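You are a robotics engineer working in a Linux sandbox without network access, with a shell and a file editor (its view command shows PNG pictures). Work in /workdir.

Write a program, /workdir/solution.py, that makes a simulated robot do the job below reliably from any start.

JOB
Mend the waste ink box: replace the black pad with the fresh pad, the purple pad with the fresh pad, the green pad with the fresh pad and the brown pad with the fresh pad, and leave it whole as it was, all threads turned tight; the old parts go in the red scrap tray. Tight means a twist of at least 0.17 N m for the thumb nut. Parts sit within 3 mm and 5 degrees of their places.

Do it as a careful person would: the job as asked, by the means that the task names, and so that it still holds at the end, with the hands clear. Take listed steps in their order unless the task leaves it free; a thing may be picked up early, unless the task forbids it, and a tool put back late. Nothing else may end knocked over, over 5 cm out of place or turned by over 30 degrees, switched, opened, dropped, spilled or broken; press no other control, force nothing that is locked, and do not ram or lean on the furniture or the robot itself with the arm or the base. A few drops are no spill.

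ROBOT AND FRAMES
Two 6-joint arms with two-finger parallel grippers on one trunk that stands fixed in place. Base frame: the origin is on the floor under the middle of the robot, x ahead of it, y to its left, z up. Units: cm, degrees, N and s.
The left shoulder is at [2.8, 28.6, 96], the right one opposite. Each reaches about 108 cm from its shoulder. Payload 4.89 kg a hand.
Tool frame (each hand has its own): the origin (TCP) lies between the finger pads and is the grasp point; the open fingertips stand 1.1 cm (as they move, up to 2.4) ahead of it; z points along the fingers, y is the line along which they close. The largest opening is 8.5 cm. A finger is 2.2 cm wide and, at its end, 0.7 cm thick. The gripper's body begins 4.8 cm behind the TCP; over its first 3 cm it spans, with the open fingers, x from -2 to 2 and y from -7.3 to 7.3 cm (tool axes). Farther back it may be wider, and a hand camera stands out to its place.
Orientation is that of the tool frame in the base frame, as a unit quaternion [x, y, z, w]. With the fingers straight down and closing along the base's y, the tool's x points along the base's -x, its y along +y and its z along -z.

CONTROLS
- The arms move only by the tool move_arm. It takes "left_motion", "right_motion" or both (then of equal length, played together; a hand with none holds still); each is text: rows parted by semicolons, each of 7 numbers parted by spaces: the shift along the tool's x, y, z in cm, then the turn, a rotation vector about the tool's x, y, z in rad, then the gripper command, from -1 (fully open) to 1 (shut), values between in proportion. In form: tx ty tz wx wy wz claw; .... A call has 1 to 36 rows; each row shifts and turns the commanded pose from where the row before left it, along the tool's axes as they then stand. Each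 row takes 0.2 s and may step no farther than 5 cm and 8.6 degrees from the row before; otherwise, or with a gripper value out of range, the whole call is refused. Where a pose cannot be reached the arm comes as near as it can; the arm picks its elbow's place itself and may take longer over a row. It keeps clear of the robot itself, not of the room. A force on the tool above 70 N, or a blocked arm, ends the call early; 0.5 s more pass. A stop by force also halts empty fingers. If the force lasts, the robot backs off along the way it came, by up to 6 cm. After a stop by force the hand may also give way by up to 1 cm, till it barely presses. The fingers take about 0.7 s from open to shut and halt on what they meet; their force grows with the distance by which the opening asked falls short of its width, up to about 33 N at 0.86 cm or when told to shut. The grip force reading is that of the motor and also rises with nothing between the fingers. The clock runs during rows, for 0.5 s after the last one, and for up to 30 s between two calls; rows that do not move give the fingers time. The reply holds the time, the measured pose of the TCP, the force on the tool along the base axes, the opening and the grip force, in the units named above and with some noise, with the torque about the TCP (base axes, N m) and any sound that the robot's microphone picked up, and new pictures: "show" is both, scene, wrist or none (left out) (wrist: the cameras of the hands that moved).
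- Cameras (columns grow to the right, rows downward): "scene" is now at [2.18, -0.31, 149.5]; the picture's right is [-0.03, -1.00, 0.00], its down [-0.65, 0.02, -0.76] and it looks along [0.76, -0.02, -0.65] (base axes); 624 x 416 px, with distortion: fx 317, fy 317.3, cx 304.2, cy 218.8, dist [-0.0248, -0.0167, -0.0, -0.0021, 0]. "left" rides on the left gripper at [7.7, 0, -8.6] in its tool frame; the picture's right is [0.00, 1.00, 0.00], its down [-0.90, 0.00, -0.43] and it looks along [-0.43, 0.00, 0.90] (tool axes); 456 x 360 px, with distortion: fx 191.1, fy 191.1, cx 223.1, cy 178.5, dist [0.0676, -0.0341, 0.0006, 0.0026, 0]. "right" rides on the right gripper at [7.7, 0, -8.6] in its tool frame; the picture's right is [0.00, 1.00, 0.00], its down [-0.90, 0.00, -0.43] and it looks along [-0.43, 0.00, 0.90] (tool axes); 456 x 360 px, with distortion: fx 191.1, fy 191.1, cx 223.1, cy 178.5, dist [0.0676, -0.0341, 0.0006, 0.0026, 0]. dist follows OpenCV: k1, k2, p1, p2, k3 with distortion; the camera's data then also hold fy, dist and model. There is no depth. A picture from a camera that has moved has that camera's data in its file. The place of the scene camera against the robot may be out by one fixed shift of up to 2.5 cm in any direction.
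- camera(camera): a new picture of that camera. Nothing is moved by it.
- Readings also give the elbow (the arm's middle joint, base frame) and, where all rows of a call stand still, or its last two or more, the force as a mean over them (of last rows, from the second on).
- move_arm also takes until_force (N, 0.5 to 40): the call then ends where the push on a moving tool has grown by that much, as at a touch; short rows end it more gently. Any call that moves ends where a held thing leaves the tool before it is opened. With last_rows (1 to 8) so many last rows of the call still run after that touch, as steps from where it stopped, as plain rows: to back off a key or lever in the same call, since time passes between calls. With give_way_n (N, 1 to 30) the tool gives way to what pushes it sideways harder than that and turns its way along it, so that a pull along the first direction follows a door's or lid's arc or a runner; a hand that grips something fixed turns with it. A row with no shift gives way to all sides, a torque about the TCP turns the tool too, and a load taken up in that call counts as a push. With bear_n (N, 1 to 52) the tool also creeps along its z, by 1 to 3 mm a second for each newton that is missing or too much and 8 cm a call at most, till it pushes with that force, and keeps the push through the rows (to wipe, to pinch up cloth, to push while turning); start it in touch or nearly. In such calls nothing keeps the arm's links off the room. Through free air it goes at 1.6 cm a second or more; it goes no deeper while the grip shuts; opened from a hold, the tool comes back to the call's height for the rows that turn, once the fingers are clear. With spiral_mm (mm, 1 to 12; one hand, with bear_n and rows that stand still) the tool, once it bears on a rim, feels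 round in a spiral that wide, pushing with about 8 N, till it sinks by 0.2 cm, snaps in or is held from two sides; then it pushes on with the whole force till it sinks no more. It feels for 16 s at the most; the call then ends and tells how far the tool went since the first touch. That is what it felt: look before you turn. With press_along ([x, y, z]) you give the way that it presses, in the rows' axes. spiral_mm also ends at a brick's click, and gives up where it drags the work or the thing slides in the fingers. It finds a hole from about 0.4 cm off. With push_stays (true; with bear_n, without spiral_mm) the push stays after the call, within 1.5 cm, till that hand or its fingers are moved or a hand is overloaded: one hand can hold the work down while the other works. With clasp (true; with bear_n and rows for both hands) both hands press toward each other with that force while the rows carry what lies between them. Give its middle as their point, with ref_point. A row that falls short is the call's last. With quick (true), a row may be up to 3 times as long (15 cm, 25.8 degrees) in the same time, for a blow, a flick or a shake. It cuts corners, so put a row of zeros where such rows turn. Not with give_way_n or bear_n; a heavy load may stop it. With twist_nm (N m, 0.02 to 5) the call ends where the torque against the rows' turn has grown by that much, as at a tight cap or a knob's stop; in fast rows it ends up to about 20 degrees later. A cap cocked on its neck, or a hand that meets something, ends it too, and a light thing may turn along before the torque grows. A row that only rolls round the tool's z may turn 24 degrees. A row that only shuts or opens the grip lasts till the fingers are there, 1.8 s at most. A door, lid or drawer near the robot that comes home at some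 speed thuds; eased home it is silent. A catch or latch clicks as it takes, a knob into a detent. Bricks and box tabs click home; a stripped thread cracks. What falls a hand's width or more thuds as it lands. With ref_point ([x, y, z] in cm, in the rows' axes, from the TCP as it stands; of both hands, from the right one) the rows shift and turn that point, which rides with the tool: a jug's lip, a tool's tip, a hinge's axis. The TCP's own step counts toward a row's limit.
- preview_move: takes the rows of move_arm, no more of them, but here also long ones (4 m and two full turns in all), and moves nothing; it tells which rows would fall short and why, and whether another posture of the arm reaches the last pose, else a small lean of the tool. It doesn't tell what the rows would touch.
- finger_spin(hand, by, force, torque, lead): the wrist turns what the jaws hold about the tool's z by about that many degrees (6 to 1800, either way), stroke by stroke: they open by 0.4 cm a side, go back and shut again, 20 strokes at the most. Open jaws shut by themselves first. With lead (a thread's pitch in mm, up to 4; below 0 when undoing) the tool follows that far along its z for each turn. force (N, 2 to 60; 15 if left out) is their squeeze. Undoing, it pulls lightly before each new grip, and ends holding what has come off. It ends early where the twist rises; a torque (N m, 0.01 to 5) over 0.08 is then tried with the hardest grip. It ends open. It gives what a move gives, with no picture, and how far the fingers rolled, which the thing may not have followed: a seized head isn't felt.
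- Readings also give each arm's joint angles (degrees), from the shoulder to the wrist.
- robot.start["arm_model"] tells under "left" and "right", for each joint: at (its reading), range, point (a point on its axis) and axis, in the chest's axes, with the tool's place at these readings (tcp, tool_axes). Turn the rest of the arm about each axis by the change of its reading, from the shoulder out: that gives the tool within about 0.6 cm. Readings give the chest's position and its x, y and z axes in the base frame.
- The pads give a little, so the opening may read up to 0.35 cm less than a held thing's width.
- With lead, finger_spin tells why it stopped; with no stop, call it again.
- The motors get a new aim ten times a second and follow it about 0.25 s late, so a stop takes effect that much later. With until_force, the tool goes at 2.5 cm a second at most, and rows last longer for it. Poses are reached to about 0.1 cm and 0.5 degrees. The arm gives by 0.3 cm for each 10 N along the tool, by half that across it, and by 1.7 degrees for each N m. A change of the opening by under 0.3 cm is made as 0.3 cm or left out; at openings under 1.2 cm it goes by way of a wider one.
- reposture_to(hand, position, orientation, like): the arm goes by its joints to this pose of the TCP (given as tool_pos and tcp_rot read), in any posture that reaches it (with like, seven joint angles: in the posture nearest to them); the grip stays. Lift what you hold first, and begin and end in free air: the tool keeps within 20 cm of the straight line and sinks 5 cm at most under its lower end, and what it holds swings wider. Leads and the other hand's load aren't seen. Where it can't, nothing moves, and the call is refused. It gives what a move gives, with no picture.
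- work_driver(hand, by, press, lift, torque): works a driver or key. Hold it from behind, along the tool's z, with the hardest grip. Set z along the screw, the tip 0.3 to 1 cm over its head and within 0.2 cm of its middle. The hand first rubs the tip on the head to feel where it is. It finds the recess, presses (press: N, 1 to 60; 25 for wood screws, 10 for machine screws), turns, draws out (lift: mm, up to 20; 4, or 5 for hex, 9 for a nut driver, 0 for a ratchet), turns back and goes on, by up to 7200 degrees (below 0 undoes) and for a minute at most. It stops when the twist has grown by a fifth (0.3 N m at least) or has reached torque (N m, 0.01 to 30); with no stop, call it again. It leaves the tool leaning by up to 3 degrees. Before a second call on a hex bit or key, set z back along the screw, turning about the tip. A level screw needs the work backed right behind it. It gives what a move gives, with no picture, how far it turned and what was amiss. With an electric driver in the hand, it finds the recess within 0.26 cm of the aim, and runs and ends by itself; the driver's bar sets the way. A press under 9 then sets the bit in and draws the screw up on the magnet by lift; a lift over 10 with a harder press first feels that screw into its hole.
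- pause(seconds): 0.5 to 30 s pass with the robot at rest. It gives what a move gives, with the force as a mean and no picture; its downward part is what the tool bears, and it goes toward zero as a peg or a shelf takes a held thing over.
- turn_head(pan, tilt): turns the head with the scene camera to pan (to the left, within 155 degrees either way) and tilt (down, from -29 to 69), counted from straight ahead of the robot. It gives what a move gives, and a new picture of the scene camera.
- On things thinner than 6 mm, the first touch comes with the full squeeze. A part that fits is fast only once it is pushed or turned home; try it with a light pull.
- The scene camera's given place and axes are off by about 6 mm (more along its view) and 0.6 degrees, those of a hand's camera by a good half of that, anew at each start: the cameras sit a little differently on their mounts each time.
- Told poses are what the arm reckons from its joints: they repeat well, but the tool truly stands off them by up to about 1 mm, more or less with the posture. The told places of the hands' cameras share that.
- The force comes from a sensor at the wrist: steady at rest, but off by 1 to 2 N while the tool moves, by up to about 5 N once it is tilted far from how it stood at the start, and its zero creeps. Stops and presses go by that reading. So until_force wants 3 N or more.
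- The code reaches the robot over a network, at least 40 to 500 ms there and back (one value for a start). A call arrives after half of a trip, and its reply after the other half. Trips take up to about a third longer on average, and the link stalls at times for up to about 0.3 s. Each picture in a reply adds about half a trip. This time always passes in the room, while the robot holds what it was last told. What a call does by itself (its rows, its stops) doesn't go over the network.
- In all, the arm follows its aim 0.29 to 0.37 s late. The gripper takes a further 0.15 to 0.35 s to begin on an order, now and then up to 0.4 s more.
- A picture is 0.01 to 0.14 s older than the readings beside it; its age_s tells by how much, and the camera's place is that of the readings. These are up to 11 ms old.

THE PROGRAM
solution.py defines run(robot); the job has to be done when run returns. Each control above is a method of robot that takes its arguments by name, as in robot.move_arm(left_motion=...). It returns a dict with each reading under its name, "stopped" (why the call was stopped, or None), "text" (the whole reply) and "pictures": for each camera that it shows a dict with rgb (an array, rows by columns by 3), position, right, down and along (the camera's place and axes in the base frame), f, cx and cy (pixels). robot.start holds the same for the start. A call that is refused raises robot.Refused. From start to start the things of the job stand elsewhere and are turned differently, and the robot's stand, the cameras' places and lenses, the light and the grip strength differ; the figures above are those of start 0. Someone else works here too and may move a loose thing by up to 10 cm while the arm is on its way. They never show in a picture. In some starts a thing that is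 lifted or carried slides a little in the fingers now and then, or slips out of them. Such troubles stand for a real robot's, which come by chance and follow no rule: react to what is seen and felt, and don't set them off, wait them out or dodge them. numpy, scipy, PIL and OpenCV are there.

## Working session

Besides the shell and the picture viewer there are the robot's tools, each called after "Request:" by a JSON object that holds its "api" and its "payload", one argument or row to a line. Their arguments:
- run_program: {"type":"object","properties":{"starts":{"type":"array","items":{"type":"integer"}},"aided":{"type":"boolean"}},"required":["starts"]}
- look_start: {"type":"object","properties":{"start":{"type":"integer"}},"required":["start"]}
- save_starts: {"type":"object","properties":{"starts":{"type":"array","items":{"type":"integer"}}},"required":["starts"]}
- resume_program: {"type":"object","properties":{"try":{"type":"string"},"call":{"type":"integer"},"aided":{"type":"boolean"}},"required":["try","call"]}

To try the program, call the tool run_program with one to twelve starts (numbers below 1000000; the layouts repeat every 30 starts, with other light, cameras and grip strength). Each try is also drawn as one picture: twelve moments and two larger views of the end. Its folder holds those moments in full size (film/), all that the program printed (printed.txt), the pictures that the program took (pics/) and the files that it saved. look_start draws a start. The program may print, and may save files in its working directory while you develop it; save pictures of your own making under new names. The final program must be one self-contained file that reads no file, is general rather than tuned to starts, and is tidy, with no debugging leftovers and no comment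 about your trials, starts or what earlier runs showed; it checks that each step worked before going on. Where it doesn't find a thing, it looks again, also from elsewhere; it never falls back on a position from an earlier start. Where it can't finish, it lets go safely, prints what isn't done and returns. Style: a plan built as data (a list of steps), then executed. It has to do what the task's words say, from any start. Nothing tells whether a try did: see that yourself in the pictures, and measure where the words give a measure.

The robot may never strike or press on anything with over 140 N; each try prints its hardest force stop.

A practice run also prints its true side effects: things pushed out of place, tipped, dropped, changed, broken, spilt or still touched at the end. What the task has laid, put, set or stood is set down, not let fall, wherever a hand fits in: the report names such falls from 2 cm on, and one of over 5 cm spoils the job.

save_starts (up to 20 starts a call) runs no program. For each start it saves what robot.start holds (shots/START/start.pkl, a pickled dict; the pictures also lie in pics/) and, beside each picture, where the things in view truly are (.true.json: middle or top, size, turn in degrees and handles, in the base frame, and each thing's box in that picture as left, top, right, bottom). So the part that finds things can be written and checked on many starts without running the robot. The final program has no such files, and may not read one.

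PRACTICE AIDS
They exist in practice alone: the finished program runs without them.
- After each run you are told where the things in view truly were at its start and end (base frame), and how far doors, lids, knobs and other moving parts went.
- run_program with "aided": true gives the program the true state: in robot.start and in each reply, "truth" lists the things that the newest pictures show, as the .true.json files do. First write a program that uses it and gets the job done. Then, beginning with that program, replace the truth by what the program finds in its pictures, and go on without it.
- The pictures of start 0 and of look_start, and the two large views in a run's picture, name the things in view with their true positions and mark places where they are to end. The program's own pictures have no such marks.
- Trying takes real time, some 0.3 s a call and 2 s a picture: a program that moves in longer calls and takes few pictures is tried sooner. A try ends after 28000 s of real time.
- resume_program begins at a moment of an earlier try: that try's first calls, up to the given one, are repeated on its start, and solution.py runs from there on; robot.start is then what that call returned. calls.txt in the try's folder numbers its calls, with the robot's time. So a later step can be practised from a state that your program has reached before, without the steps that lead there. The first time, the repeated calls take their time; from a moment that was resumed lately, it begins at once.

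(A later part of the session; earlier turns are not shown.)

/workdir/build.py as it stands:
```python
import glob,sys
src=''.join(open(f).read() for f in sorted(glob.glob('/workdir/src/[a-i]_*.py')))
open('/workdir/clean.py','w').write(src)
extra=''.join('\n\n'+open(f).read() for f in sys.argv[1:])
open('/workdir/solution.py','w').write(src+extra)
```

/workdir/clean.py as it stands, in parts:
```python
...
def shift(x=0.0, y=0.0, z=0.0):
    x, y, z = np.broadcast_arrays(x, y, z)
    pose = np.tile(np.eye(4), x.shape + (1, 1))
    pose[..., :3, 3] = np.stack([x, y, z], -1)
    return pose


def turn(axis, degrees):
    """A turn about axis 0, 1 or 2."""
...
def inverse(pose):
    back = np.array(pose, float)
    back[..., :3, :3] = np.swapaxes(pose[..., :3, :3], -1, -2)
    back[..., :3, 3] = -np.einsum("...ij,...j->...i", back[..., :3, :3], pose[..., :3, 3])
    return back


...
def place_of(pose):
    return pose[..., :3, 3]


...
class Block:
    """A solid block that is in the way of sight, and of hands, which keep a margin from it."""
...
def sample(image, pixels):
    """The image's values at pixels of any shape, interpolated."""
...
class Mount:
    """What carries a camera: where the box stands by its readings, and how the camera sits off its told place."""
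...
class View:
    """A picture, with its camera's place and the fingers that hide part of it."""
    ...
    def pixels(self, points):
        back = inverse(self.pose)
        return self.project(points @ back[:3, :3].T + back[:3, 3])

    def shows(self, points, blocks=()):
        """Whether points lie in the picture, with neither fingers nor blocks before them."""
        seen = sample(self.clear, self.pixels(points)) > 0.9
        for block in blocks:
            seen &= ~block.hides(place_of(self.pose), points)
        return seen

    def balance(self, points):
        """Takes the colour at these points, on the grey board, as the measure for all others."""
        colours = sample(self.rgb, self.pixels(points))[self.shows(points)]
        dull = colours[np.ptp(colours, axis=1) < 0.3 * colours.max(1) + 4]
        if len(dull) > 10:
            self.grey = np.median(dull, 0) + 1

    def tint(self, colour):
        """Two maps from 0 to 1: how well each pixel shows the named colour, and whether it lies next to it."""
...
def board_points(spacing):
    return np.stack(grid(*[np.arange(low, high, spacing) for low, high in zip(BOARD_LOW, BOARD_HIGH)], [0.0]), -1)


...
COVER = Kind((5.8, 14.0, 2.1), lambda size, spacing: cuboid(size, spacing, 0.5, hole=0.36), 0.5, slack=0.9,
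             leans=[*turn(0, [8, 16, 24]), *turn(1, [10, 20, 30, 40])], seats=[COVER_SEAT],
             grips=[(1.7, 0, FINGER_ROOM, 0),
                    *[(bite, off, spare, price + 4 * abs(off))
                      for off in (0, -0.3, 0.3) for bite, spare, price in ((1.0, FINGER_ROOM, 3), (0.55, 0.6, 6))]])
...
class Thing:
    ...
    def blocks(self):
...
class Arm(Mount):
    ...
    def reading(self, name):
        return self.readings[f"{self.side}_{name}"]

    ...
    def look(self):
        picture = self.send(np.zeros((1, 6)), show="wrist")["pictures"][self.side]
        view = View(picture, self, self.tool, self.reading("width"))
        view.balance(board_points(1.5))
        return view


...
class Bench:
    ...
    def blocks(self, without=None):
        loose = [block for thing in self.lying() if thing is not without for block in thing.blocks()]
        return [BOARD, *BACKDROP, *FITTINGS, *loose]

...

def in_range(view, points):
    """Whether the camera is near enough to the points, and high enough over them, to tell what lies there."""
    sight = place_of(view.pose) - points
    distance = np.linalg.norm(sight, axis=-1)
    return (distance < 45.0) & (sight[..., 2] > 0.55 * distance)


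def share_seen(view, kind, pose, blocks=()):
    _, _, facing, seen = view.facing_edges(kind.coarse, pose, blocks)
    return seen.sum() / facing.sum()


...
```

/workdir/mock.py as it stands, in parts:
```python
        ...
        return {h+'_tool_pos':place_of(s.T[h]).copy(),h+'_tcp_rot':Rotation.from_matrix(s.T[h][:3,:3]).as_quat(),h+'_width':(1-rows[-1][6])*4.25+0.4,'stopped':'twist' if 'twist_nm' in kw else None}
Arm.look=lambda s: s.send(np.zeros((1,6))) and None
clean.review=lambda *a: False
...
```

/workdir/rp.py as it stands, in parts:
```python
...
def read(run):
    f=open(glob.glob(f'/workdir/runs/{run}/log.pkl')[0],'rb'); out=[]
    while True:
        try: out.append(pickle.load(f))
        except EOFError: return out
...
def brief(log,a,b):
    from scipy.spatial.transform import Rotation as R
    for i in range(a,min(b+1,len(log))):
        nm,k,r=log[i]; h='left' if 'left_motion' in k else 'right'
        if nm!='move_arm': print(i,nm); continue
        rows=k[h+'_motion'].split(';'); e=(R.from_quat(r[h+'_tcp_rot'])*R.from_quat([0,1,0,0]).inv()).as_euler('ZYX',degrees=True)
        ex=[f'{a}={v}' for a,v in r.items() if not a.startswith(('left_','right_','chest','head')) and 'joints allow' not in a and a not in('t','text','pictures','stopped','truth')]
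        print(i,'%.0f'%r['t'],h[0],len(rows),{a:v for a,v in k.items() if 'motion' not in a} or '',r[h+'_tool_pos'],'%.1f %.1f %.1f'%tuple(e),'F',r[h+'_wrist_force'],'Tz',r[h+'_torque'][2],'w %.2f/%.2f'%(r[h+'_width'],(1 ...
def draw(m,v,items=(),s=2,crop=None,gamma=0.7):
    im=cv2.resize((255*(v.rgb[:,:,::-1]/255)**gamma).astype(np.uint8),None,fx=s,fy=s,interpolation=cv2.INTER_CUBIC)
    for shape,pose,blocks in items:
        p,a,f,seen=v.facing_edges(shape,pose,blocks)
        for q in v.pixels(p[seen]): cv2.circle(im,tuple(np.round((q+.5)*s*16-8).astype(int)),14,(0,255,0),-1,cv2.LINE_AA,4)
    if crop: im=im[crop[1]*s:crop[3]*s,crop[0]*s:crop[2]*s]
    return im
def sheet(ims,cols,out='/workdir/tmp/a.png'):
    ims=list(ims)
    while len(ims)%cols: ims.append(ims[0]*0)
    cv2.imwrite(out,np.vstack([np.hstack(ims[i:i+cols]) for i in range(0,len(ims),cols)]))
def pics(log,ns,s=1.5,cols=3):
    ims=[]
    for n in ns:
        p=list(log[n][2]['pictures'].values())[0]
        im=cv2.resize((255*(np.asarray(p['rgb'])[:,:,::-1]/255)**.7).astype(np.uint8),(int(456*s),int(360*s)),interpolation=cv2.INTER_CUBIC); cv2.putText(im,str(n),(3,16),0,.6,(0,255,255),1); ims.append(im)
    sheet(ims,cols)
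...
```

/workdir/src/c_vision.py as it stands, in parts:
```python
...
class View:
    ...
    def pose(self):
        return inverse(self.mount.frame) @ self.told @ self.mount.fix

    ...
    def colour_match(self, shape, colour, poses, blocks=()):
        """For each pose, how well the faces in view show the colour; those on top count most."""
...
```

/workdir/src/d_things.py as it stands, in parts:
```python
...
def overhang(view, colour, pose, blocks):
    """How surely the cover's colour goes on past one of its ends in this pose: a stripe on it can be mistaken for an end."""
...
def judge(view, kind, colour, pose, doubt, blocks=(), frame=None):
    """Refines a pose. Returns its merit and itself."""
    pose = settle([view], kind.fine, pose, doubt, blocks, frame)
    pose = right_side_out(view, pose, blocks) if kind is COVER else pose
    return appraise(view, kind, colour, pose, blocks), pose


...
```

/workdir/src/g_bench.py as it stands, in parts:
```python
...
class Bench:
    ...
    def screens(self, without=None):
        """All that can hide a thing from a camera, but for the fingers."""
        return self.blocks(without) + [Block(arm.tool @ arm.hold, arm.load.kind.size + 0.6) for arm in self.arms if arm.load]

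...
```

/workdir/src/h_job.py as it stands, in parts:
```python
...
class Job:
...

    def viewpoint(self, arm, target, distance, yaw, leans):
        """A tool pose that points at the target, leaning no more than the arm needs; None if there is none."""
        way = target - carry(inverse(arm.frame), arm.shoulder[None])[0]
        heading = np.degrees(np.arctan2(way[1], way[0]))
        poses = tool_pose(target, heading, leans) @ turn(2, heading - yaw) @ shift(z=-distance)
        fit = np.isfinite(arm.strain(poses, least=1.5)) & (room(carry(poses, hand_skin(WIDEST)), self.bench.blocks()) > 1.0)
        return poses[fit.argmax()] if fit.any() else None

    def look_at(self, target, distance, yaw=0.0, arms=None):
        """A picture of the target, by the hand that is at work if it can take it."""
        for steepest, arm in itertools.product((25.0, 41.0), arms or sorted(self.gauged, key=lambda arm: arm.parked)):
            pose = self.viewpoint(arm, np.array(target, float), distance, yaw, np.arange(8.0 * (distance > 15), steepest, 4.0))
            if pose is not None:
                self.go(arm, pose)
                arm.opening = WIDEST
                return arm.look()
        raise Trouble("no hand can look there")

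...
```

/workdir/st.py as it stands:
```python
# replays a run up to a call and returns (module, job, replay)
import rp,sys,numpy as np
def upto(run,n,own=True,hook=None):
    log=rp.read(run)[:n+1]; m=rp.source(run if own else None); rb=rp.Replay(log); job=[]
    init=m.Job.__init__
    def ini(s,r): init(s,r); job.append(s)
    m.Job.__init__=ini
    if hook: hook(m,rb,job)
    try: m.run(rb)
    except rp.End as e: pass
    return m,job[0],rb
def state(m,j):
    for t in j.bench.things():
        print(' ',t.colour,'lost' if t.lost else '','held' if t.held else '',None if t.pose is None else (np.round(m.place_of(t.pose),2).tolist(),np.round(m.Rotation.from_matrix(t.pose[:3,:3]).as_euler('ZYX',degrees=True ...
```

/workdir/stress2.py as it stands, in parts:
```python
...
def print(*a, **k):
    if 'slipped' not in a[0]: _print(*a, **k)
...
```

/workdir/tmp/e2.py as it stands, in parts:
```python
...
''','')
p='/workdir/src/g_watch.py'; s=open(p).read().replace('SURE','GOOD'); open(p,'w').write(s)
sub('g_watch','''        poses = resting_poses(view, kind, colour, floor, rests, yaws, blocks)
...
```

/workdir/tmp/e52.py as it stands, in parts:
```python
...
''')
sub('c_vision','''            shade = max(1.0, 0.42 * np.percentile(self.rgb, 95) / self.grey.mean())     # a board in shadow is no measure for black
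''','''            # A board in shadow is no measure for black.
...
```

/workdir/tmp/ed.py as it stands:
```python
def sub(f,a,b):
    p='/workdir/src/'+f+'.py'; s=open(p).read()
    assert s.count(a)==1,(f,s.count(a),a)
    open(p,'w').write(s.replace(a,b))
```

Request:
{"api": "run_program", "payload": {
  "starts": [77,78,79,80,81,82],
  "aided": true
}}

```text
start 77: the program ran to its end; ended at 883 s after 360 calls; force stops 0; side effects: none; picture: runs/025_start77/film.png
truly, at the start (base frame, cm): fresh pad middle [71.3, 18.4, 76.5], turned -152.0 degrees; fresh pad middle [82.0, 14.5, 76.5], turned -114.0 degrees; fresh pad middle [86.9, 24.3, 76.5], turned 176.0 degrees; fresh pad middle [76.5, 21.1, 76.5], turned 169.0 degrees; box cover middle [81.7, 2.0, 78.2], turned -90.0 degrees; thumb nut middle [81.7, 2.0, 80.0], turned -90.0 degrees; red scrap tray top [78.2, -19.0, 75.0], turned -90.0 degrees; scrap tray middle [78.2, -19.0, 76.0], turned -90.0 degrees; funnel middle [97.5, -21.5, 76.9], turned -70.0 degrees; waste ink beaker middle [97.0, -41.5, 77.8], turned -90.0 degrees; grey job board middle [78.2, 2.0, 74.7], turned -90.0 degrees; waste ink box middle [81.7, 2.0, 77.6], turned -90.0 degrees; waste ink box leaflet middle [96.5, 2.8, 87.2], turned -90.0 degrees; spray bottle trigger middle [95.5, 68.6, 96.5], turned to -0.0 degrees (shut 0.0, open 20.0); cyan bottle cap middle [110.9, -27.7, 85.8], turned -92.0 degrees; black bottle cap middle [111.5, -21.5, 85.8], turned -100.0 degrees
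truly, at the end (base frame, cm): box cover middle [81.6, 2.0, 78.2], turned -90.0 degrees; thumb nut middle [81.7, 2.0, 80.0], turned 87.0 degrees; black pad middle [75.2, -14.9, 76.9], turned -90.0 degrees; purple pad middle [74.5, -18.5, 76.9], turned -91.0 degrees; green pad middle [80.3, -17.6, 76.9], turned 0.0 degrees; brown pad middle [84.4, -17.6, 76.9], turned -180.0 degrees; red scrap tray top [78.2, -19.0, 75.0], turned -90.0 degrees
truly, parts that move: spray bottle trigger turns from 0 (shut) to 20 (open) degrees: -0 at the start, -0 to -0 on the way, -0 at the end; control panel turns from 0 (shut) to 72 (open) degrees: 57 at the start, 57 to 57 on the way, 57 at the end; output tray slides from 0 (shut) to 160 (open) mm: 160 at the start, 160 to 160 on the way, 160 at the end
find@5/10 measure@18/37 measure@27/60 find@31/99 [flipped @129] take@129/339 take@143/382 tell@145/387 fit@174/460 fit@200/519 fit@226/578 fit@254/649 put@268/679 screw@357/872 see@359/878 take@360/883 The box is mended.

start 78: the program ran to its end; ended at 1220 s after 473 calls; force stops 0; side effects: none; picture: runs/025_start78/film.png
truly, at the start (base frame, cm): fresh pad middle [75.7, 27.6, 76.5], turned -83.0 degrees; fresh pad middle [64.5, 24.6, 76.5], turned 100.0 degrees; fresh pad middle [69.4, 34.9, 76.5], turned -110.0 degrees; fresh pad middle [68.0, 7.2, 76.5], turned 44.0 degrees; box cover middle [76.7, 7.0, 78.2], turned -90.0 degrees; thumb nut middle [76.7, 7.0, 80.0], turned -90.0 degrees; red scrap tray top [73.2, -14.0, 75.0], turned -90.0 degrees; scrap tray middle [73.2, -14.0, 76.0], turned -90.0 degrees; grey job board middle [73.2, 7.0, 74.7], turned -90.0 degrees; waste ink box middle [76.7, 7.0, 77.6], turned -90.0 degrees
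truly, at the end (base frame, cm): box cover middle [76.7, 7.0, 78.2], turned -91.0 degrees; thumb nut middle [76.7, 7.0, 80.0], turned -74.0 degrees; black pad middle [69.3, -18.9, 76.9], turned -89.0 degrees; purple pad middle [75.3, -12.7, 76.9], turned 0.0 degrees; green pad middle [78.8, -12.8, 76.9], turned 0.0 degrees; brown pad middle [66.8, -12.1, 76.9], turned 0.0 degrees; red scrap tray top [73.2, -14.0, 75.0], turned -90.0 degrees
truly, parts that move: control panel turns from 0 (shut) to 72 (open) degrees: 57 at the start, 57 to 57 on the way, 57 at the end; output tray slides from 0 (shut) to 160 (open) mm: 160 at the start, 160 to 160 on the way, 160 at the end; start key slides from 0 (shut) to 1 (open) mm: -0 at the start, -0 to -0 on the way, -0 at the end; stop key slides from 0 (shut) to 1 (open) mm: -0 at the start, -0 to -0 on the way, -0 at the end; feed key slides from 0 (shut) to 1 (open) mm: -0 at the start, -0 to -0 on the way, -0 at the end; ink key slides from 0 (shut) to 1 (open) mm: -0 at the start, -0 to -0 on the way, -0 at the end; menu key slides from 0 (shut) to 1 (open) mm: -0 at the start, -0 to -0 on the way, -0 at the end; clean key slides from 0 (shut) to 1 (open) mm: -0 at the start, -0 to -0 on the way, -0 at the end
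find@5/8 measure@18/36 measure@27/60 find@33/115 [drop yellow [0, 0, 8] @86] While trying to take the thumb nut off: the thumb nut slipped out of the fingers
While trying to take the thumb nut off: the thumb nut slipped out of the fingers
[flipped @166] take@166/431 take@180/472 tell@182/477 fit@208/539 fit@234/602 fit@282/797 fit@308/852 put@323/891 While trying to screw the thumb nut on tight: the nut doesn't sit right on its stud
[drop yellow [-4, 0, 9] @348] While trying to screw the thumb nut on tight: the thumb nut slipped out of the fingers
While trying to screw the thumb nut on tight: the thumb nut slipped out of the fingers
screw@470/1210 see@472/1214 take@473/1219 The box is mended.

start 79: the program ran to its end; ended at 1056 s after 442 calls; force stops 0; side effects: none; picture: runs/025_start79/film.png
truly, at the start (base frame, cm): fresh pad middle [68.7, 28.5, 76.5], turned 39.0 degrees; fresh pad middle [85.7, 19.0, 76.5], turned -116.0 degrees; fresh pad middle [76.3, 29.9, 76.5], turned 136.0 degrees; fresh pad middle [73.5, 7.7, 76.5], turned 13.0 degrees; box cover middle [81.7, 2.0, 78.2], turned -90.0 degrees; thumb nut middle [81.7, 2.0, 80.0], turned -90.0 degrees; red scrap tray top [78.2, -19.0, 75.0], turned -90.0 degrees; scrap tray middle [78.2, -19.0, 76.0], turned -90.0 degrees; funnel middle [97.5, -21.5, 76.9], turned -70.0 degrees; waste ink beaker middle [97.0, -41.5, 77.8], turned -90.0 degrees; grey job board middle [78.2, 2.0, 74.7], turned -90.0 degrees; waste ink box middle [81.7, 2.0, 77.6], turned -90.0 degrees; cyan bottle cap middle [110.9, -27.7, 85.8], turned -92.0 degrees; waste ink box leaflet middle [96.5, 2.8, 87.2], turned -90.0 degrees; black bottle cap middle [111.5, -21.5, 85.8], turned -100.0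 degrees; cyan ink bottle middle [110.9, -27.7, 80.1], turned -92.0 degrees
truly, at the end (base frame, cm): box cover middle [81.8, 2.1, 78.2], turned -90.0 degrees; thumb nut middle [81.7, 2.0, 80.0], turned 25.0 degrees; black pad middle [75.5, -15.0, 76.9], turned -88.0 degrees; purple pad middle [74.9, -18.5, 76.9], turned -89.0 degrees; green pad middle [80.4, -17.6, 76.9], turned 2.0 degrees; brown pad middle [83.8, -17.5, 76.9], turned -180.0 degrees; red scrap tray top [78.2, -19.0, 75.0], turned -90.0 degrees
truly, parts that move: control panel turns from 0 (shut) to 72 (open) degrees: 57 at the start, 57 to 57 on the way, 57 at the end; output tray slides from 0 (shut) to 160 (open) mm: 160 at the start, 160 to 160 on the way, 160 at the end; start key slides from 0 (shut) to 1 (open) mm: -0 at the start, -0 to -0 on the way, -0 at the end; stop key slides from 0 (shut) to 1 (open) mm: -0 at the start, -0 to -0 on the way, -0 at the end; feed key slides from 0 (shut) to 1 (open) mm: -0 at the start, -0 to -0 on the way, -0 at the end; ink key slides from 0 (shut) to 1 (open) mm: -0 at the start, -0 to -0 on the way, -0 at the end; menu key slides from 0 (shut) to 1 (open) mm: -0 at the start, -0 to -0 on the way, -0 at the end; clean key slides from 0 (shut) to 1 (open) mm: -0 at the start, -0 to -0 on the way, -0 at the end
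find@5/8 measure@18/34 measure@27/57 find@33/120 [flipped @144] take@144/388 take@158/427 tell@160/431 fit@186/487 fit@213/544 fit@240/604 fit@271/694 [drop blue [-5, 15, 8] @279] While trying to put the cover on: the cover slipped out of the fingers
put@297/751 While trying to screw the thumb nut on tight: the thumb nut slipped out of the fingers
While trying to screw the thumb nut on tight: the nut doesn't sit right on its stud
screw@439/1048 see@441/1052 take@442/1056 The box is mended.

start 80: the program ran to its end; ended at 1342 s after 527 calls; force stops 0; side effects: none; picture: runs/025_start80/film.png
truly, at the start (base frame, cm): fresh pad middle [82.2, 22.8, 76.5], turned 45.0 degrees; fresh pad middle [71.7, 23.6, 76.5], turned -60.0 degrees; fresh pad middle [71.7, 0.1, 76.5], turned -68.0 degrees; fresh pad middle [71.8, 9.4, 76.5], turned 6.0 degrees; box cover middle [81.7, 2.0, 78.2], turned -90.0 degrees; thumb nut middle [81.7, 2.0, 80.0], turned -90.0 degrees; red scrap tray top [78.2, -19.0, 75.0], turned -90.0 degrees; scrap tray middle [78.2, -19.0, 76.0], turned -90.0 degrees; grey job board middle [78.2, 2.0, 74.7], turned -90.0 degrees; waste ink box middle [81.7, 2.0, 77.6], turned -90.0 degrees; waste ink box leaflet middle [96.5, 2.8, 87.2], turned -90.0 degrees
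truly, at the end (base frame, cm): box cover middle [81.7, 1.9, 78.2], turned -90.0 degrees; thumb nut middle [81.7, 2.0, 80.0], turned -45.0 degrees; black pad middle [75.4, -15.1, 76.9], turned -90.0 degrees; purple pad middle [75.4, -19.1, 76.9], turned -89.0 degrees; green pad middle [80.2, -17.2, 77.5], turned -5.0 degrees; brown pad middle [84.5, -17.7, 76.9], turned -179.0 degrees; red scrap tray top [78.2, -19.0, 75.0], turned -90.0 degrees
truly, parts that move: stop key slides from 0 (shut) to 1 (open) mm: -0 at the start, -0 to -0 on the way, -0 at the end; control panel turns from 0 (shut) to 72 (open) degrees: 57 at the start, 57 to 57 on the way, 57 at the end; output tray slides from 0 (shut) to 160 (open) mm: 160 at the start, 160 to 160 on the way, 160 at the end; start key slides from 0 (shut) to 1 (open) mm: -0 at the start, -0 to -0 on the way, -0 at the end; feed key slides from 0 (shut) to 1 (open) mm: -0 at the start, -0 to -0 on the way, -0 at the end
find@5/11 measure@18/38 measure@27/59 find@31/98 [flipped @146] take@146/376 take@160/416 tell@162/420 fit@188/476 [drop white [0, 13, 8] @208] While trying to fit a fresh pad in place of the purple one: the fresh pad slipped out of the fingers
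fit@226/565 [drop green [-1, -16, 8] @233] While trying to put the green pad in the scrap tray: the green pad slipped out of the fingers
fit@252/629 fit@280/697 [drop blue [-5, 11, 9] @288] While trying to put the cover on: the cover slipped out of the fingers
While trying to put the cover on: the cover is nowhere to be seen
put@352/928 While trying to screw the thumb nut on tight: the nut doesn't sit right on its stud
[drop yellow [-6, 0, 9] @377] While trying to screw the thumb nut on tight: the thumb nut slipped out of the fingers
[drop yellow [-10, 4, 5] @418] While trying to screw the thumb nut on tight: the thumb nut slipped out of the fingers
screw@524/1334 see@526/1338 take@527/1342 The box is mended.

start 81: the program ran to its end; ended at 796 s after 365 calls; force stops 0; side effects: none; picture: runs/025_start81/film.png
truly, at the start (base frame, cm): fresh pad middle [75.3, 17.0, 76.5], turned -69.0 degrees; fresh pad middle [72.1, 10.5, 76.5], turned -154.0 degrees; fresh pad middle [64.2, 15.2, 76.5], turned 31.0 degrees; fresh pad middle [65.4, -2.3, 76.5], turned -128.0 degrees; box cover middle [76.7, -8.0, 78.2], turned -90.0 degrees; thumb nut middle [76.7, -8.0, 80.0], turned -90.0 degrees; red scrap tray top [73.2, -29.0, 75.0], turned -90.0 degrees; scrap tray middle [73.2, -29.0, 76.0], turned -90.0 degrees; funnel middle [92.5, -31.5, 76.9], turned -70.0 degrees; waste ink box middle [76.7, -8.0, 77.6], turned -90.0 degrees; waste ink box leaflet middle [91.5, -7.2, 87.2], turned -90.0 degrees; grey job board middle [73.2, -8.0, 74.7], turned -90.0 degrees; waste ink beaker middle [92.0, -51.5, 77.8], turned -90.0 degrees; cyan bottle cap middle [105.9, -37.7, 85.8], turned -92.0 degrees; black bottle cap middle [106.5, -31.5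, 85.8], turned -100.0 degrees; magenta bottle cap middle [106.5, -43.9, 85.8], turned -84.0 degrees
truly, at the end (base frame, cm): fresh pad middle [76.6, -10.2, 76.9], turned -90.0 degrees; box cover middle [76.7, -8.0, 78.2], turned -90.0 degrees; thumb nut middle [76.7, -8.0, 80.0], turned -154.0 degrees; black pad middle [67.0, -27.5, 76.9], turned -179.0 degrees; purple pad middle [70.5, -27.6, 76.9], turned 180.0 degrees; green pad middle [73.9, -27.6, 76.9], turned -180.0 degrees; brown pad middle [77.5, -27.5, 76.9], turned -180.0 degrees; red scrap tray top [73.2, -29.0, 75.0], turned -90.0 degrees; scrap tray middle [73.2, -29.0, 76.0], turned -90.0 degrees; spray bottle trigger middle [90.5, 58.6, 96.5], turned to -0.0 degrees (shut 0.0, open 20.0)
truly, parts that move: spray bottle trigger turns from 0 (shut) to 20 (open) degrees: -0 at the start, -0 to -0 on the way, -0 at the end; control panel turns from 0 (shut) to 72 (open) degrees: 57 at the start, 57 to 57 on the way, 57 at the end; output tray slides from 0 (shut) to 160 (open) mm: 160 at the start, 160 to 160 on the way, 160 at the end
find@5/8 measure@18/33 measure@27/53 find@31/91 take@90/215 take@104/250 tell@106/255 fit@132/308 fit@158/360 fit@185/413 [drop white [-6, -5, 7] @205] While trying to fit a fresh pad in place of the brown one: the fresh pad slipped out of the fingers
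fit@235/527 [drop blue [-12, -5, 5] @242] While trying to put the cover on: the cover slipped out of the fingers
[drop blue [-12, -5, 4] @253] While trying to put the cover on: the cover slipped out of the fingers
put@272/611 screw@362/789 see@364/793 take@365/796 The box is mended.

start 82: the program ran to its end; ended at 1033 s after 445 calls; force stops 0; side effects: none; picture: runs/025_start82/film.png
truly, at the start (base frame, cm): fresh pad middle [83.1, 14.1, 76.5], turned -76.0 degrees; fresh pad middle [71.2, 9.5, 76.5], turned 6.0 degrees; fresh pad middle [73.3, 28.2, 76.5], turned -109.0 degrees; fresh pad middle [75.5, 21.9, 76.5], turned 155.0 degrees; box cover middle [81.7, 2.0, 78.2], turned -90.0 degrees; thumb nut middle [81.7, 2.0, 80.0], turned -90.0 degrees; red scrap tray top [78.2, -19.0, 75.0], turned -90.0 degrees; scrap tray middle [78.2, -19.0, 76.0], turned -90.0 degrees; grey job board middle [78.2, 2.0, 74.7], turned -90.0 degrees; waste ink box middle [81.7, 2.0, 77.6], turned -90.0 degrees
truly, at the end (base frame, cm): box cover middle [81.7, 2.0, 78.2], turned -90.0 degrees; thumb nut middle [81.7, 2.0, 80.0], turned -117.0 degrees; black pad middle [75.5, -15.0, 76.9], turned -90.0 degrees; purple pad middle [74.8, -18.5, 76.9], turned -90.0 degrees; green pad middle [80.4, -17.7, 76.9], turned 0.0 degrees; brown pad middle [84.4, -16.5, 76.9], turned -172.0 degrees; red scrap tray top [78.2, -19.0, 75.0], turned -90.0 degrees
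truly, parts that move: control panel turns from 0 (shut) to 72 (open) degrees: 57 at the start, 57 to 57 on the way, 57 at the end; output tray slides from 0 (shut) to 160 (open) mm: 160 at the start, 160 to 160 on the way, 160 at the end
find@5/9 measure@18/35 measure@27/57 find@31/95 [flipped @142] take@142/349 [drop blue [0, 0, 9] @150] While trying to take the cover off: the cover slipped out of the fingers
take@168/416 tell@170/421 fit@196/478 fit@222/532 [drop white [-7, 8, 8] @242] While trying to fit a fresh pad in place of the green one: the fresh pad slipped out of the fingers
fit@259/619 [drop brown [3, -18, 7] @267] While trying to put the brown pad in the scrap tray: the brown pad slipped out of the fingers
fit@285/681 [drop blue [-12, -5, 7] @293] While trying to put the cover on: the cover slipped out of the fingers
put@313/740 While trying to screw the thumb nut on tight: the fingers didn't shut on the thumb nut as they should
screw@442/1025 see@444/1029 take@445/1033 The box is mended.
```

```bash
cd /workdir; export OMP_NUM_THREADS=1 OPENBLAS_NUM_THREADS=1; timeout 570 python3 tr.py 025_start78:234:282 025_start80:286:340 | cut -c1-200
```

```text
025_start78
234 PICK l green [0.0, -2.2, 2.3] up2 w 5.0 tilt 7->7 to [2.1, -19.7, 2.3]
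242 black moved [-7.5, -25.9, 2.2] err 0.3 t0
269 PICK l white [-1.0, 20.7, 1.8] up2 w 5.0 tilt 0->0 to [0.0, -2.2, 2.3]
282 PICK l brown [0.0, -5.4, 2.3] up2 w 5.0 tilt 0->0 to [-9.8, -19.0, 2.3]
025_start80
288 [drop blue [-5, 11, 9] @288]
290 load blue off [2.6, 6.3, -7.5] tilt 180 / 0 w 5.25 gf 0.1 z 8.5
290 While trying to put the cover on: the cover slipped out of the fingers
292 blue found [-1.9, 16.7, 1.2] err 0.2 t180
292 PICK l blue [-1.9, 16.7, 1.2] up2 w 5.8 tilt 45->45 to [-9.5, 11.5, 7.0]
299 load blue off [-0.0, 0.0, 0.0] tilt 180 / 0 w 5.8 gf 27.0 z 5.7
300 load blue off [0.0, 0.0, 0.0] tilt 90 / 0 w 5.8 gf 27.0 z 11.7
306 PICK l blue [-9.5, 11.5, 7.0] up1 w 5.8 tilt 45->45 to [-9.5, 5.5, 1.0]
308 *blue LOST [-9.5, 11.5, 7.0] err 0.1 t90
316 blue found [-9.2, 6.6, 3.3] err 5.9 t90
318 blue LOST [-9.2, 6.6, 3.3] err 5.9 t90
328 While trying to put the cover on: the cover is nowhere to be seen
338 blue found [-8.7, 2.7, 1.1] err 0.2 t0
338 PICK l blue [-8.7, 2.7, 1.1] up2 w 5.8 tilt 0->0 to [0.0, 0.0, 3.6]
```

```bash
cd /workdir; export OMP_NUM_THREADS=1 OPENBLAS_NUM_THREADS=1; cat > ev17.py <<'E'
import sys,rp,numpy as np
from st import *
def hook(m,rb,job):
    rc=m.recheck
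    def c(b,v,t,exactly):
        if t.colour=='blue' and rb.n>lo:
            bl=b.screens(t)
            me,p=m.judge(v,t.kind,t.colour,t.pose,m.IN_PLACE,bl); print(rb.n,'recheck %.2f overhang %.2f own %.2f share %.2f'%(me,m.overhang(v,'blue',p,bl),v.colour_match(t.kind.fine,'blue',t.pose,bl),m.share_seen(v,t.kind,t.pose,bl)),np.round(m.place_of(t.pose),1),np.round(t.pose[2,:3],2),np.round(p[2,:3],2))
            ims.append(rp.draw(m,v,[(t.kind.fine,p,bl)],s=2))
        return rc(b,v,t,exactly)
    m.recheck=c
run,lo,hi=sys.argv[1].split(':'); lo=int(lo); ims=[]
upto(run,int(hi),hook=hook)
rp.sheet(ims[:2],2)
E
python3 ev17.py 025_start80:303:309; python3 -c "
import rp
log=rp.read('025_start80'); rp.brief(log,305,318)" | cut -c1-170
```

```text
306 recheck 0.87 overhang 0.00 own 1.00 share 1.00 [-9.5 11.5  7. ] [0. 1. 0.] [0. 1. 0.]
308 recheck 0.22 overhang 0.00 own 0.21 share 1.00 [-9.5 11.5  7. ] [0. 1. 0.] [0. 1. 0.]
305 756 l 11  [72.1, 11.78, 91.47] -89.5 45.3 0.1 F [-1.1, 0.6, -1.1] Tz -0.04 w 7.19/7.20 gf 0.0 
306 757 l 1 {'show': 'wrist'} [72.1, 11.78, 91.44] -89.5 45.3 0.1 F [-1.0, 0.6, -1.1] Tz -0.02 w 7.19/7.20 gf 0.0 
307 762 l 13  [72.08, 14.69, 89.07] -89.0 -44.9 -0.6 F [2.5, -0.1, 0.5] Tz -0.29 w 7.19/7.20 gf 0.0 
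308 764 l 1 {'show': 'wrist'} [72.1, 14.74, 89.02] -89.0 -44.9 -0.6 F [2.2, -0.1, 0.2] Tz -0.25 w 7.19/7.20 gf 0.0 
309 772 l 14  [79.58, 13.26, 88.57] 0.2 -0.3 -0.1 F [-0.4, 0.3, 0.1] Tz 0.0 w 7.19/7.20 gf 0.0 
310 774 l 1 {'show': 'wrist'} [79.57, 13.26, 88.55] 0.1 -0.3 -0.1 F [-0.6, 0.3, 0.1] Tz 0.0 w 8.47/8.50 gf 0.1 
311 781 l 2  [76.94, 11.05, 95.86] 0.4 -7.1 -3.5 F [0.4, 0.9, 0.2] Tz -0.02 w 8.47/8.50 gf 0.0 
312 782 l 1 {'show': 'wrist'} [76.95, 11.07, 95.87] 0.4 -7.1 -3.5 F [0.6, 0.8, 0.6] Tz -0.02 w 8.47/8.50 gf 0.1 
313 790 l 6  [76.27, -14.34, 95.45] 1.0 -9.2 -7.1 F [0.2, 0.5, 0.2] Tz -0.03 w 8.47/8.50 gf 0.1 
314 791 l 1 {'show': 'wrist'} [76.28, -14.28, 95.48] 1.1 -9.2 -7.3 F [0.1, 0.9, 0.3] Tz -0.03 w 8.47/8.50 gf 0.0 
315 795 l 9  [76.78, 24.62, 95.81] 0.1 -7.9 -2.4 F [-0.3, 0.0, 0.6] Tz 0.0 w 8.47/8.50 gf 0.0 
316 796 l 1 {'show': 'wrist'} [76.8, 24.59, 95.8] 0.0 -7.9 -2.2 F [0.1, 0.3, 0.4] Tz 0.0 w 8.47/8.50 gf 0.2 
317 804 l 7  [77.17, -0.65, 95.73] 50.5 -1.5 -7.4 F [0.5, 1.3, 0.4] Tz -0.02 w 8.47/8.50 gf 0.0 
318 805 l 1 {'show': 'wrist'} [77.18, -0.6, 95.77] 50.4 -1.4 -7.6 F [0.5, 1.6, 0.4] Tz -0.02 w 8.47/8.50 gf 0.0 
```

View /workdir/tmp/a.png

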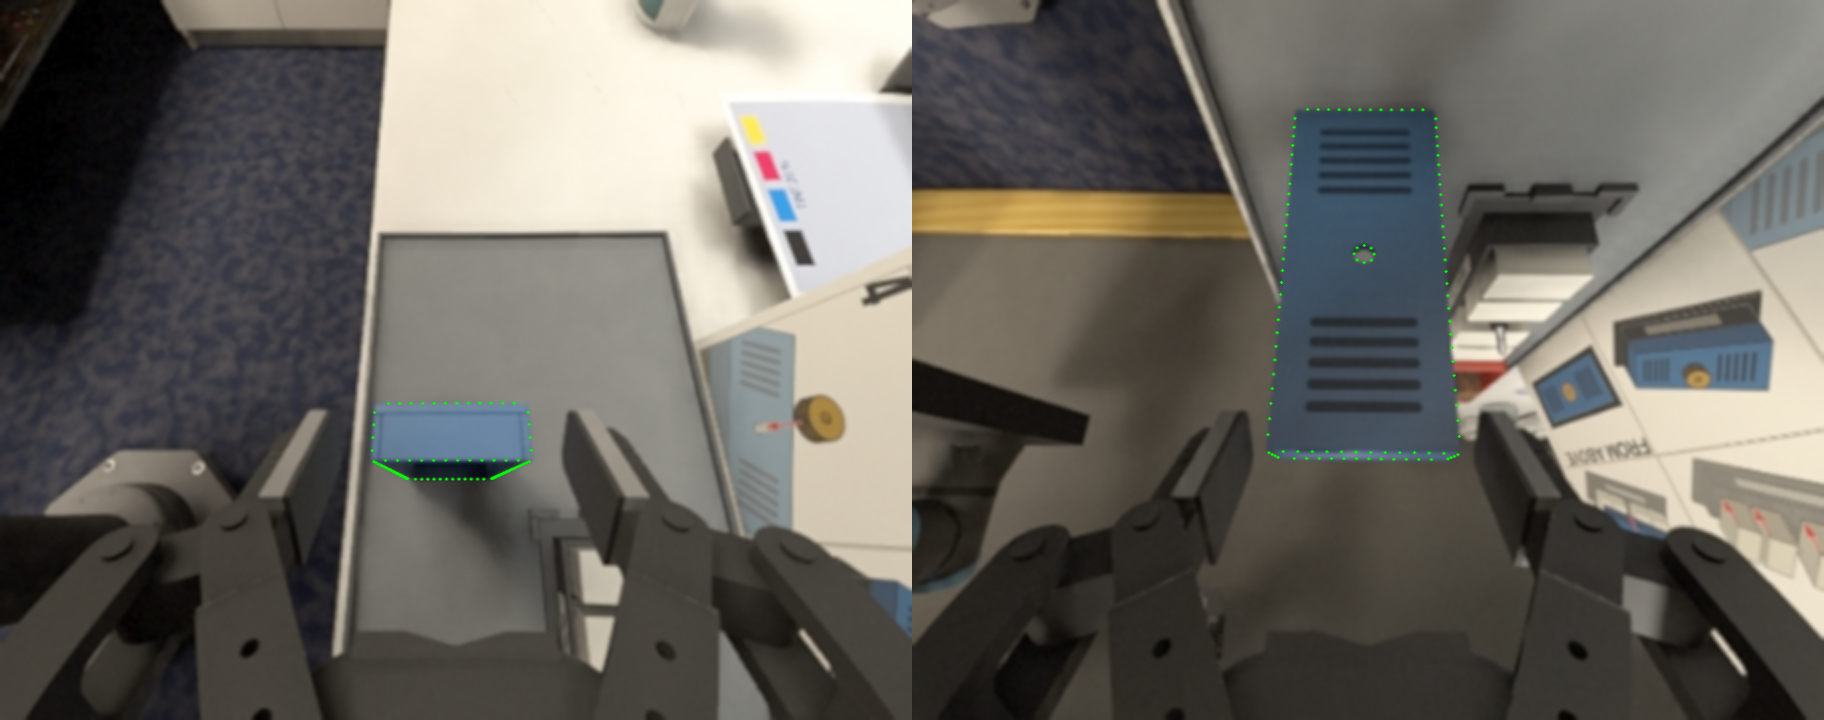

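```bash
cd /workdir; export OMP_NUM_THREADS=1 OPENBLAS_NUM_THREADS=1; python3 - <<'E'
import rp,numpy as np
from clean import *
log=rp.read('025_start80')
for n in (306,308):
    r=log[n][2]; M=Mount(); M.frame=shift(81.7,2.0,74.6)
    T=shift(*r['left_tool_pos']); T[:3,:3]=Rotation.from_quat(r['left_tcp_rot']).as_matrix()
    v=View(r['pictures']['left'],M,inverse(M.frame)@T,r['left_width']); pts=board_points(1.5); v.balance(pts)
    c=sample(v.rgb,v.pixels(pts))[v.shows(pts)]; dull=c[np.ptp(c,axis=1)<0.3*c.max(1)+4]
    print(n,v.grey,len(c),len(dull),v.rgb[140,225],v.rgb[30,260],np.percentile(dull,[10,30,50,70,90],axis=0).round())
    print(v.tint('blue')[0][60:230:20,190:270:20].round(1))
E
```

```text
306 [107.431984 104.9884    97.41258 ] 257 236 [108.40174  105.656975  97.19261 ] [241.92776 229.87946 202.39755] [[ 46.  45.  41.]
 [ 88.  89.  82.]
 [106. 104.  96.]
 [111. 109. 101.]
 [116. 114. 106.]]
[[0. 0. 0. 0.]
 [0. 0. 0. 0.]
 [0. 0. 0. 0.]
 [0. 0. 0. 0.]
 [0. 0. 0. 0.]
 [0. 0. 0. 0.]
 [0. 0. 0. 0.]
 [0. 0. 0. 0.]
 [1. 1. 1. 1.]]
308 [42.228054 49.451767 58.067875] 500 386 [33.996464 46.351185 60.002174] [64.765945 63.196274 56.667973] [[ 21.  23.  26.]
 [ 35.  38.  40.]
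 [ 41.  48.  57.]
 [ 82.  80.  74.]
 [191. 181. 158.]]
[[0.  0.7 0.6 0.6]
 [0.  0.4 0.5 0.5]
 [0.4 0.6 0.6 0.5]
 [0.4 0.4 0.3 0.3]
 [0.3 0.3 0.  0. ]
 [0.  0.  0.  0. ]
 [0.  0.  0.  0. ]
 [0.  0.  0.  0. ]
 [0.  0.  0.  0. ]]
```

```bash
cd /workdir; export OMP_NUM_THREADS=1 OPENBLAS_NUM_THREADS=1; cat tmp/ed.py - > tmp/e53.py <<'E'
sub('c_vision','''        """Takes the colour at these points, on the grey board, as the measure for all others."""
        colours = sample(self.rgb, self.pixels(points))[self.shows(points)]
''','''        """Takes the colour at these points, on the grey board, as the measure for all others."""
        colours = sample(self.rgb, self.pixels(points))[self.shows(points) & self.in_range(points)]
''')
sub('c_vision','''    def balance(self, points):''','''    def in_range(self, points):
        """Whether the camera is near enough to the points, and high enough over them, to tell what lies there."""
        sight = place_of(self.pose) - points
        distance = np.linalg.norm(sight, axis=-1)
        return (distance < 45.0) & (sight[..., 2] > 0.55 * distance)

    def balance(self, points):''')
s=open('/workdir/src/g_watch.py').read()
a=s.index('def in_range'); b=s.index('def share_seen')
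s=s[:a]+s[b:]
s=s.replace('in_range(view, ','view.in_range(')
open('/workdir/src/g_watch.py','w').write(s)
E
python3 tmp/e53.py; python3 build.py; grep -n "in_range" clean.py; cat > ev19.py <<'E'
# old against new balance on logged pictures
import rp,sys,numpy as np
from clean import *
pts=board_points(1.5)
for run in sys.argv[1:]:
    log=rp.read(run); b=[t for t in log[0][2]['truth'] if 'nut' in t['name']][0]['centre']; out=[]
    for n,(nm,k,r) in enumerate(log):
        if nm!='move_arm' or not r.get('pictures'): continue
        h='left' if 'left_motion' in k else 'right'; M=Mount(); M.frame=shift(b[0],b[1],74.6)
        T=shift(*r[h+'_tool_pos']); T[:3,:3]=Rotation.from_quat(r[h+'_tcp_rot']).as_matrix()
        v=View(r['pictures'][h],M,inverse(M.frame)@T,r[h+'_width']); v.balance(pts); new=v.grey
        cnt=(v.shows(pts)&v.in_range(pts)).sum()
        v.in_range=lambda p:True; v.balance(pts); old=v.grey
        out.append((n,cnt,np.log(new[1]/old[1]),np.log(new[2]/new[0])-np.log(old[2]/old[0]),np.log(new[2]/new[0]),new[1]))
    o=np.array(out); med=np.median(o[:,4])
    print(run,len(o),'min count',o[:,1].min(),'bright change pct',np.percentile(o[:,2],[0,5,50,95,100]).round(2),'cast',np.percentile(o[:,3],[0,5,50,95,100]).round(2))
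    print('   odd:',[(int(x[0]),int(x[1]),round(x[2],2),round(x[3],2),round(x[4]-med,2)) for x in o.tolist() if abs(x[2])>0.2 or abs(x[3])>0.06 or abs(x[4]-med)>0.15])
E
python3 ev19.py 025_start80 025_start78 025_start82 024_start74 024_start69 024_start76
```

```text
321:    def in_range(self, points):
329:        colours = sample(self.rgb, self.pixels(points))[self.shows(points) & self.in_range(points)]
1195:        return points[view.in_range(points) & close]
1222:    seen = np.array([view.shows(points, bench.screens(thing)) & view.in_range(points) for view in views])
1281:    if not tray.lost and view.in_range(place_of(tray.pose)):
1299:        shown = view.in_range(place_of(thing.pose)) and share_seen(view, thing.kind, thing.pose, bench.screens(thing)) > 0.7
025_start80 112 min count 7.0 bright change pct [-0.64 -0.09  0.    0.08  0.45] cast [-0.41 -0.03  0.    0.03  0.18]
   odd: [(93, 67, -0.64, 0.15, np.float64(0.11)), (294, 79, -0.08, 0.18, np.float64(0.1)), (297, 7, -0.04, 0.13, np.float64(0.11)), (308, 133, 0.45, -0.41, np.float64(0.01)), (343, 158, 0.22, -0.03, np.float64(0.01)), (441, 62, 0.13, 0.07, np.float64(0.03))]
025_start78 89 min count 70.0 bright change pct [-0.14 -0.04  0.    0.1   0.28] cast [-0.07 -0.04  0.    0.02  0.04]
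   odd: [(290, 256, -0.14, -0.07, np.float64(-0.14)), (297, 246, 0.28, 0.01, np.float64(0.03)), (313, 138, 0.07, -0.07, np.float64(0.05))]
025_start82 81 min count 41.0 bright change pct [-0.2  -0.09  0.    0.05  0.09] cast [-0.03 -0.01  0.    0.02  0.09]
   odd: [(178, 229, 0.0, 0.0, np.float64(0.15)), (204, 221, 0.0, 0.0, np.float64(0.28)), (209, 220, 0.0, 0.0, np.float64(0.33)), (290, 137, -0.09, 0.09, np.float64(-0.0))]
024_start74 119 min count 5.0 bright change pct [-0.97 -0.12  0.    0.07  0.37] cast [-0.27 -0.02  0.    0.04  0.15]
   odd: [(161, 5, -0.96, 0.06, np.float64(0.04)), (175, 58, 0.37, -0.05, np.float64(0.03)), (180, 115, 0.28, -0.27, np.float64(0.11)), (189, 5, -0.97, 0.05, np.float64(0.04)), (194, 33, -0.11, 0.15, np.float64(0.1)), (327, 5, -0.96, 0.08, np.float64(0.04)), (347, 259, -0.24, 0.03, np.float64(0.02))]
024_start69 72 min count 14.0 bright change pct [-0.4  -0.09  0.    0.21  0.25] cast [-0.06 -0.04  0.    0.07  0.1 ]
   odd: [(106, 249, 0.22, 0.09, np.float64(0.01)), (110, 241, 0.25, 0.02, np.float64(0.0)), (136, 253, 0.23, 0.08, np.float64(0.01)), (138, 253, 0.23, 0.09, np.float64(0.02)), (161, 112, -0.01, 0.1, np.float64(-0.04)), (184, 26, -0.4, -0.06, np.float64(-0.08)), (215, 249, 0.16, 0.07, np.float64(0.02)), (227, 241, 0.19, 0.06, np.float64(0.0))]
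024_start76 61 min count 42.0 bright change pct [-0.02 -0.01  0.    0.12  0.83] cast [-0.03 -0.02 -0.    0.03  0.06]
   odd: [(23, 276, 0.0, -0.0, np.float64(0.16)), (155, 63, 0.51, -0.02, np.float64(-0.01)), (169, 42, 0.83, 0.05, np.float64(0.03))]
```

```bash
cd /workdir; export OMP_NUM_THREADS=1 OPENBLAS_NUM_THREADS=1; cat tmp/ed.py - > tmp/e54.py <<'E'
sub('c_vision','''    def balance(self, points):''','''    def balance(self, points, blocks):''')
sub('c_vision','''[self.shows(points) & self.in_range(points)]''','''[self.shows(points, blocks)]''')
sub('f_arm','''        view = View(picture, self, self.tool, self.reading("width"))
        view.balance(board_points(1.5))
        return view
''','''        return View(picture, self, self.tool, self.reading("width"))
''')
s=open('/workdir/src/h_job.py').read()
print(s.count('arm.look()'))
s=s.replace('arm.look()','self.look(arm)')
open('/workdir/src/h_job.py','w').write(s)
sub('h_job','''    def viewpoint(self''','''    def look(self, arm):
        view = arm.look()
        view.balance(board_points(1.5), self.bench.cover.blocks())
        return view

    def viewpoint(self''')
E
python3 tmp/e54.py; python3 build.py; sed -i 's/^Arm.look=lambda s: s.send/Job.look=lambda j,s: s.send/' mock.py; python3 mock.py "[3]" | cut -c1-150; python3 - <<'E'
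import rp,numpy as np
from clean import *
log=rp.read('025_start80')
for n in (306,308):
    r=log[n][2]; M=Mount(); M.frame=shift(81.7,2.0,74.6)
    T=shift(*r['left_tool_pos']); T[:3,:3]=Rotation.from_quat(r['left_tcp_rot']).as_matrix()
    v=View(r['pictures']['left'],M,inverse(M.frame)@T,r['left_width']); pts=board_points(1.5)
    P=shift(-9.5,11.5,7)@turn(0,90)
    for P in (P,P@turn(1,180)):
        v.tints={}; v.balance(pts,[Block(P,COVER.size)])
        print(n,v.grey,judge(v,COVER,'blue',P,(0.5,0.5,0.3,0,0,4))[0])
E
python3 -c "
import rp
rp.pics(rp.read('025_start82'),[178,204,209],s=1.3)"
```

```text
5
3 [82 -8] 8s cpu 341s sim R:yel(0,-11)0 R:blu(-10,8)0 R:bla(-10,-20)0 R:whi(0,5)0 R:pur(-6,-20)0 R:whi(0,2)0 R:gre(-3,-20)0 R:whi(0,-2)7 R:bro(1,-20)0
306 [107.431984 104.9884    97.41258 ] 0.8435637573924123
306 [107.431984 104.9884    97.41258 ] 0.8799696867493387
308 [96.350044 94.220856 83.90463 ] 0.8259243756238888
308 [96.350044 94.220856 83.90463 ] 0.8276986172975107
```

View /workdir/tmp/a.png

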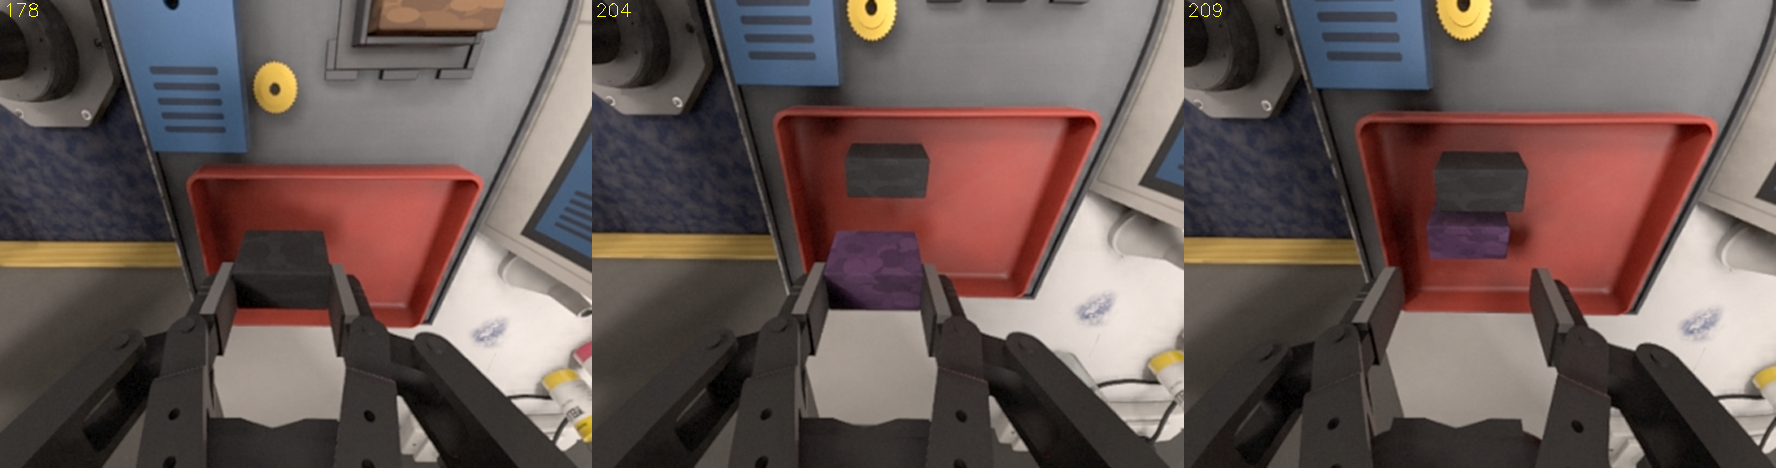

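```bash
cd /workdir; python3 build.py; cp -r src src_026; cp solution.py cand_026.py; wc -l solution.py
```

```text
1816 solution.py
```

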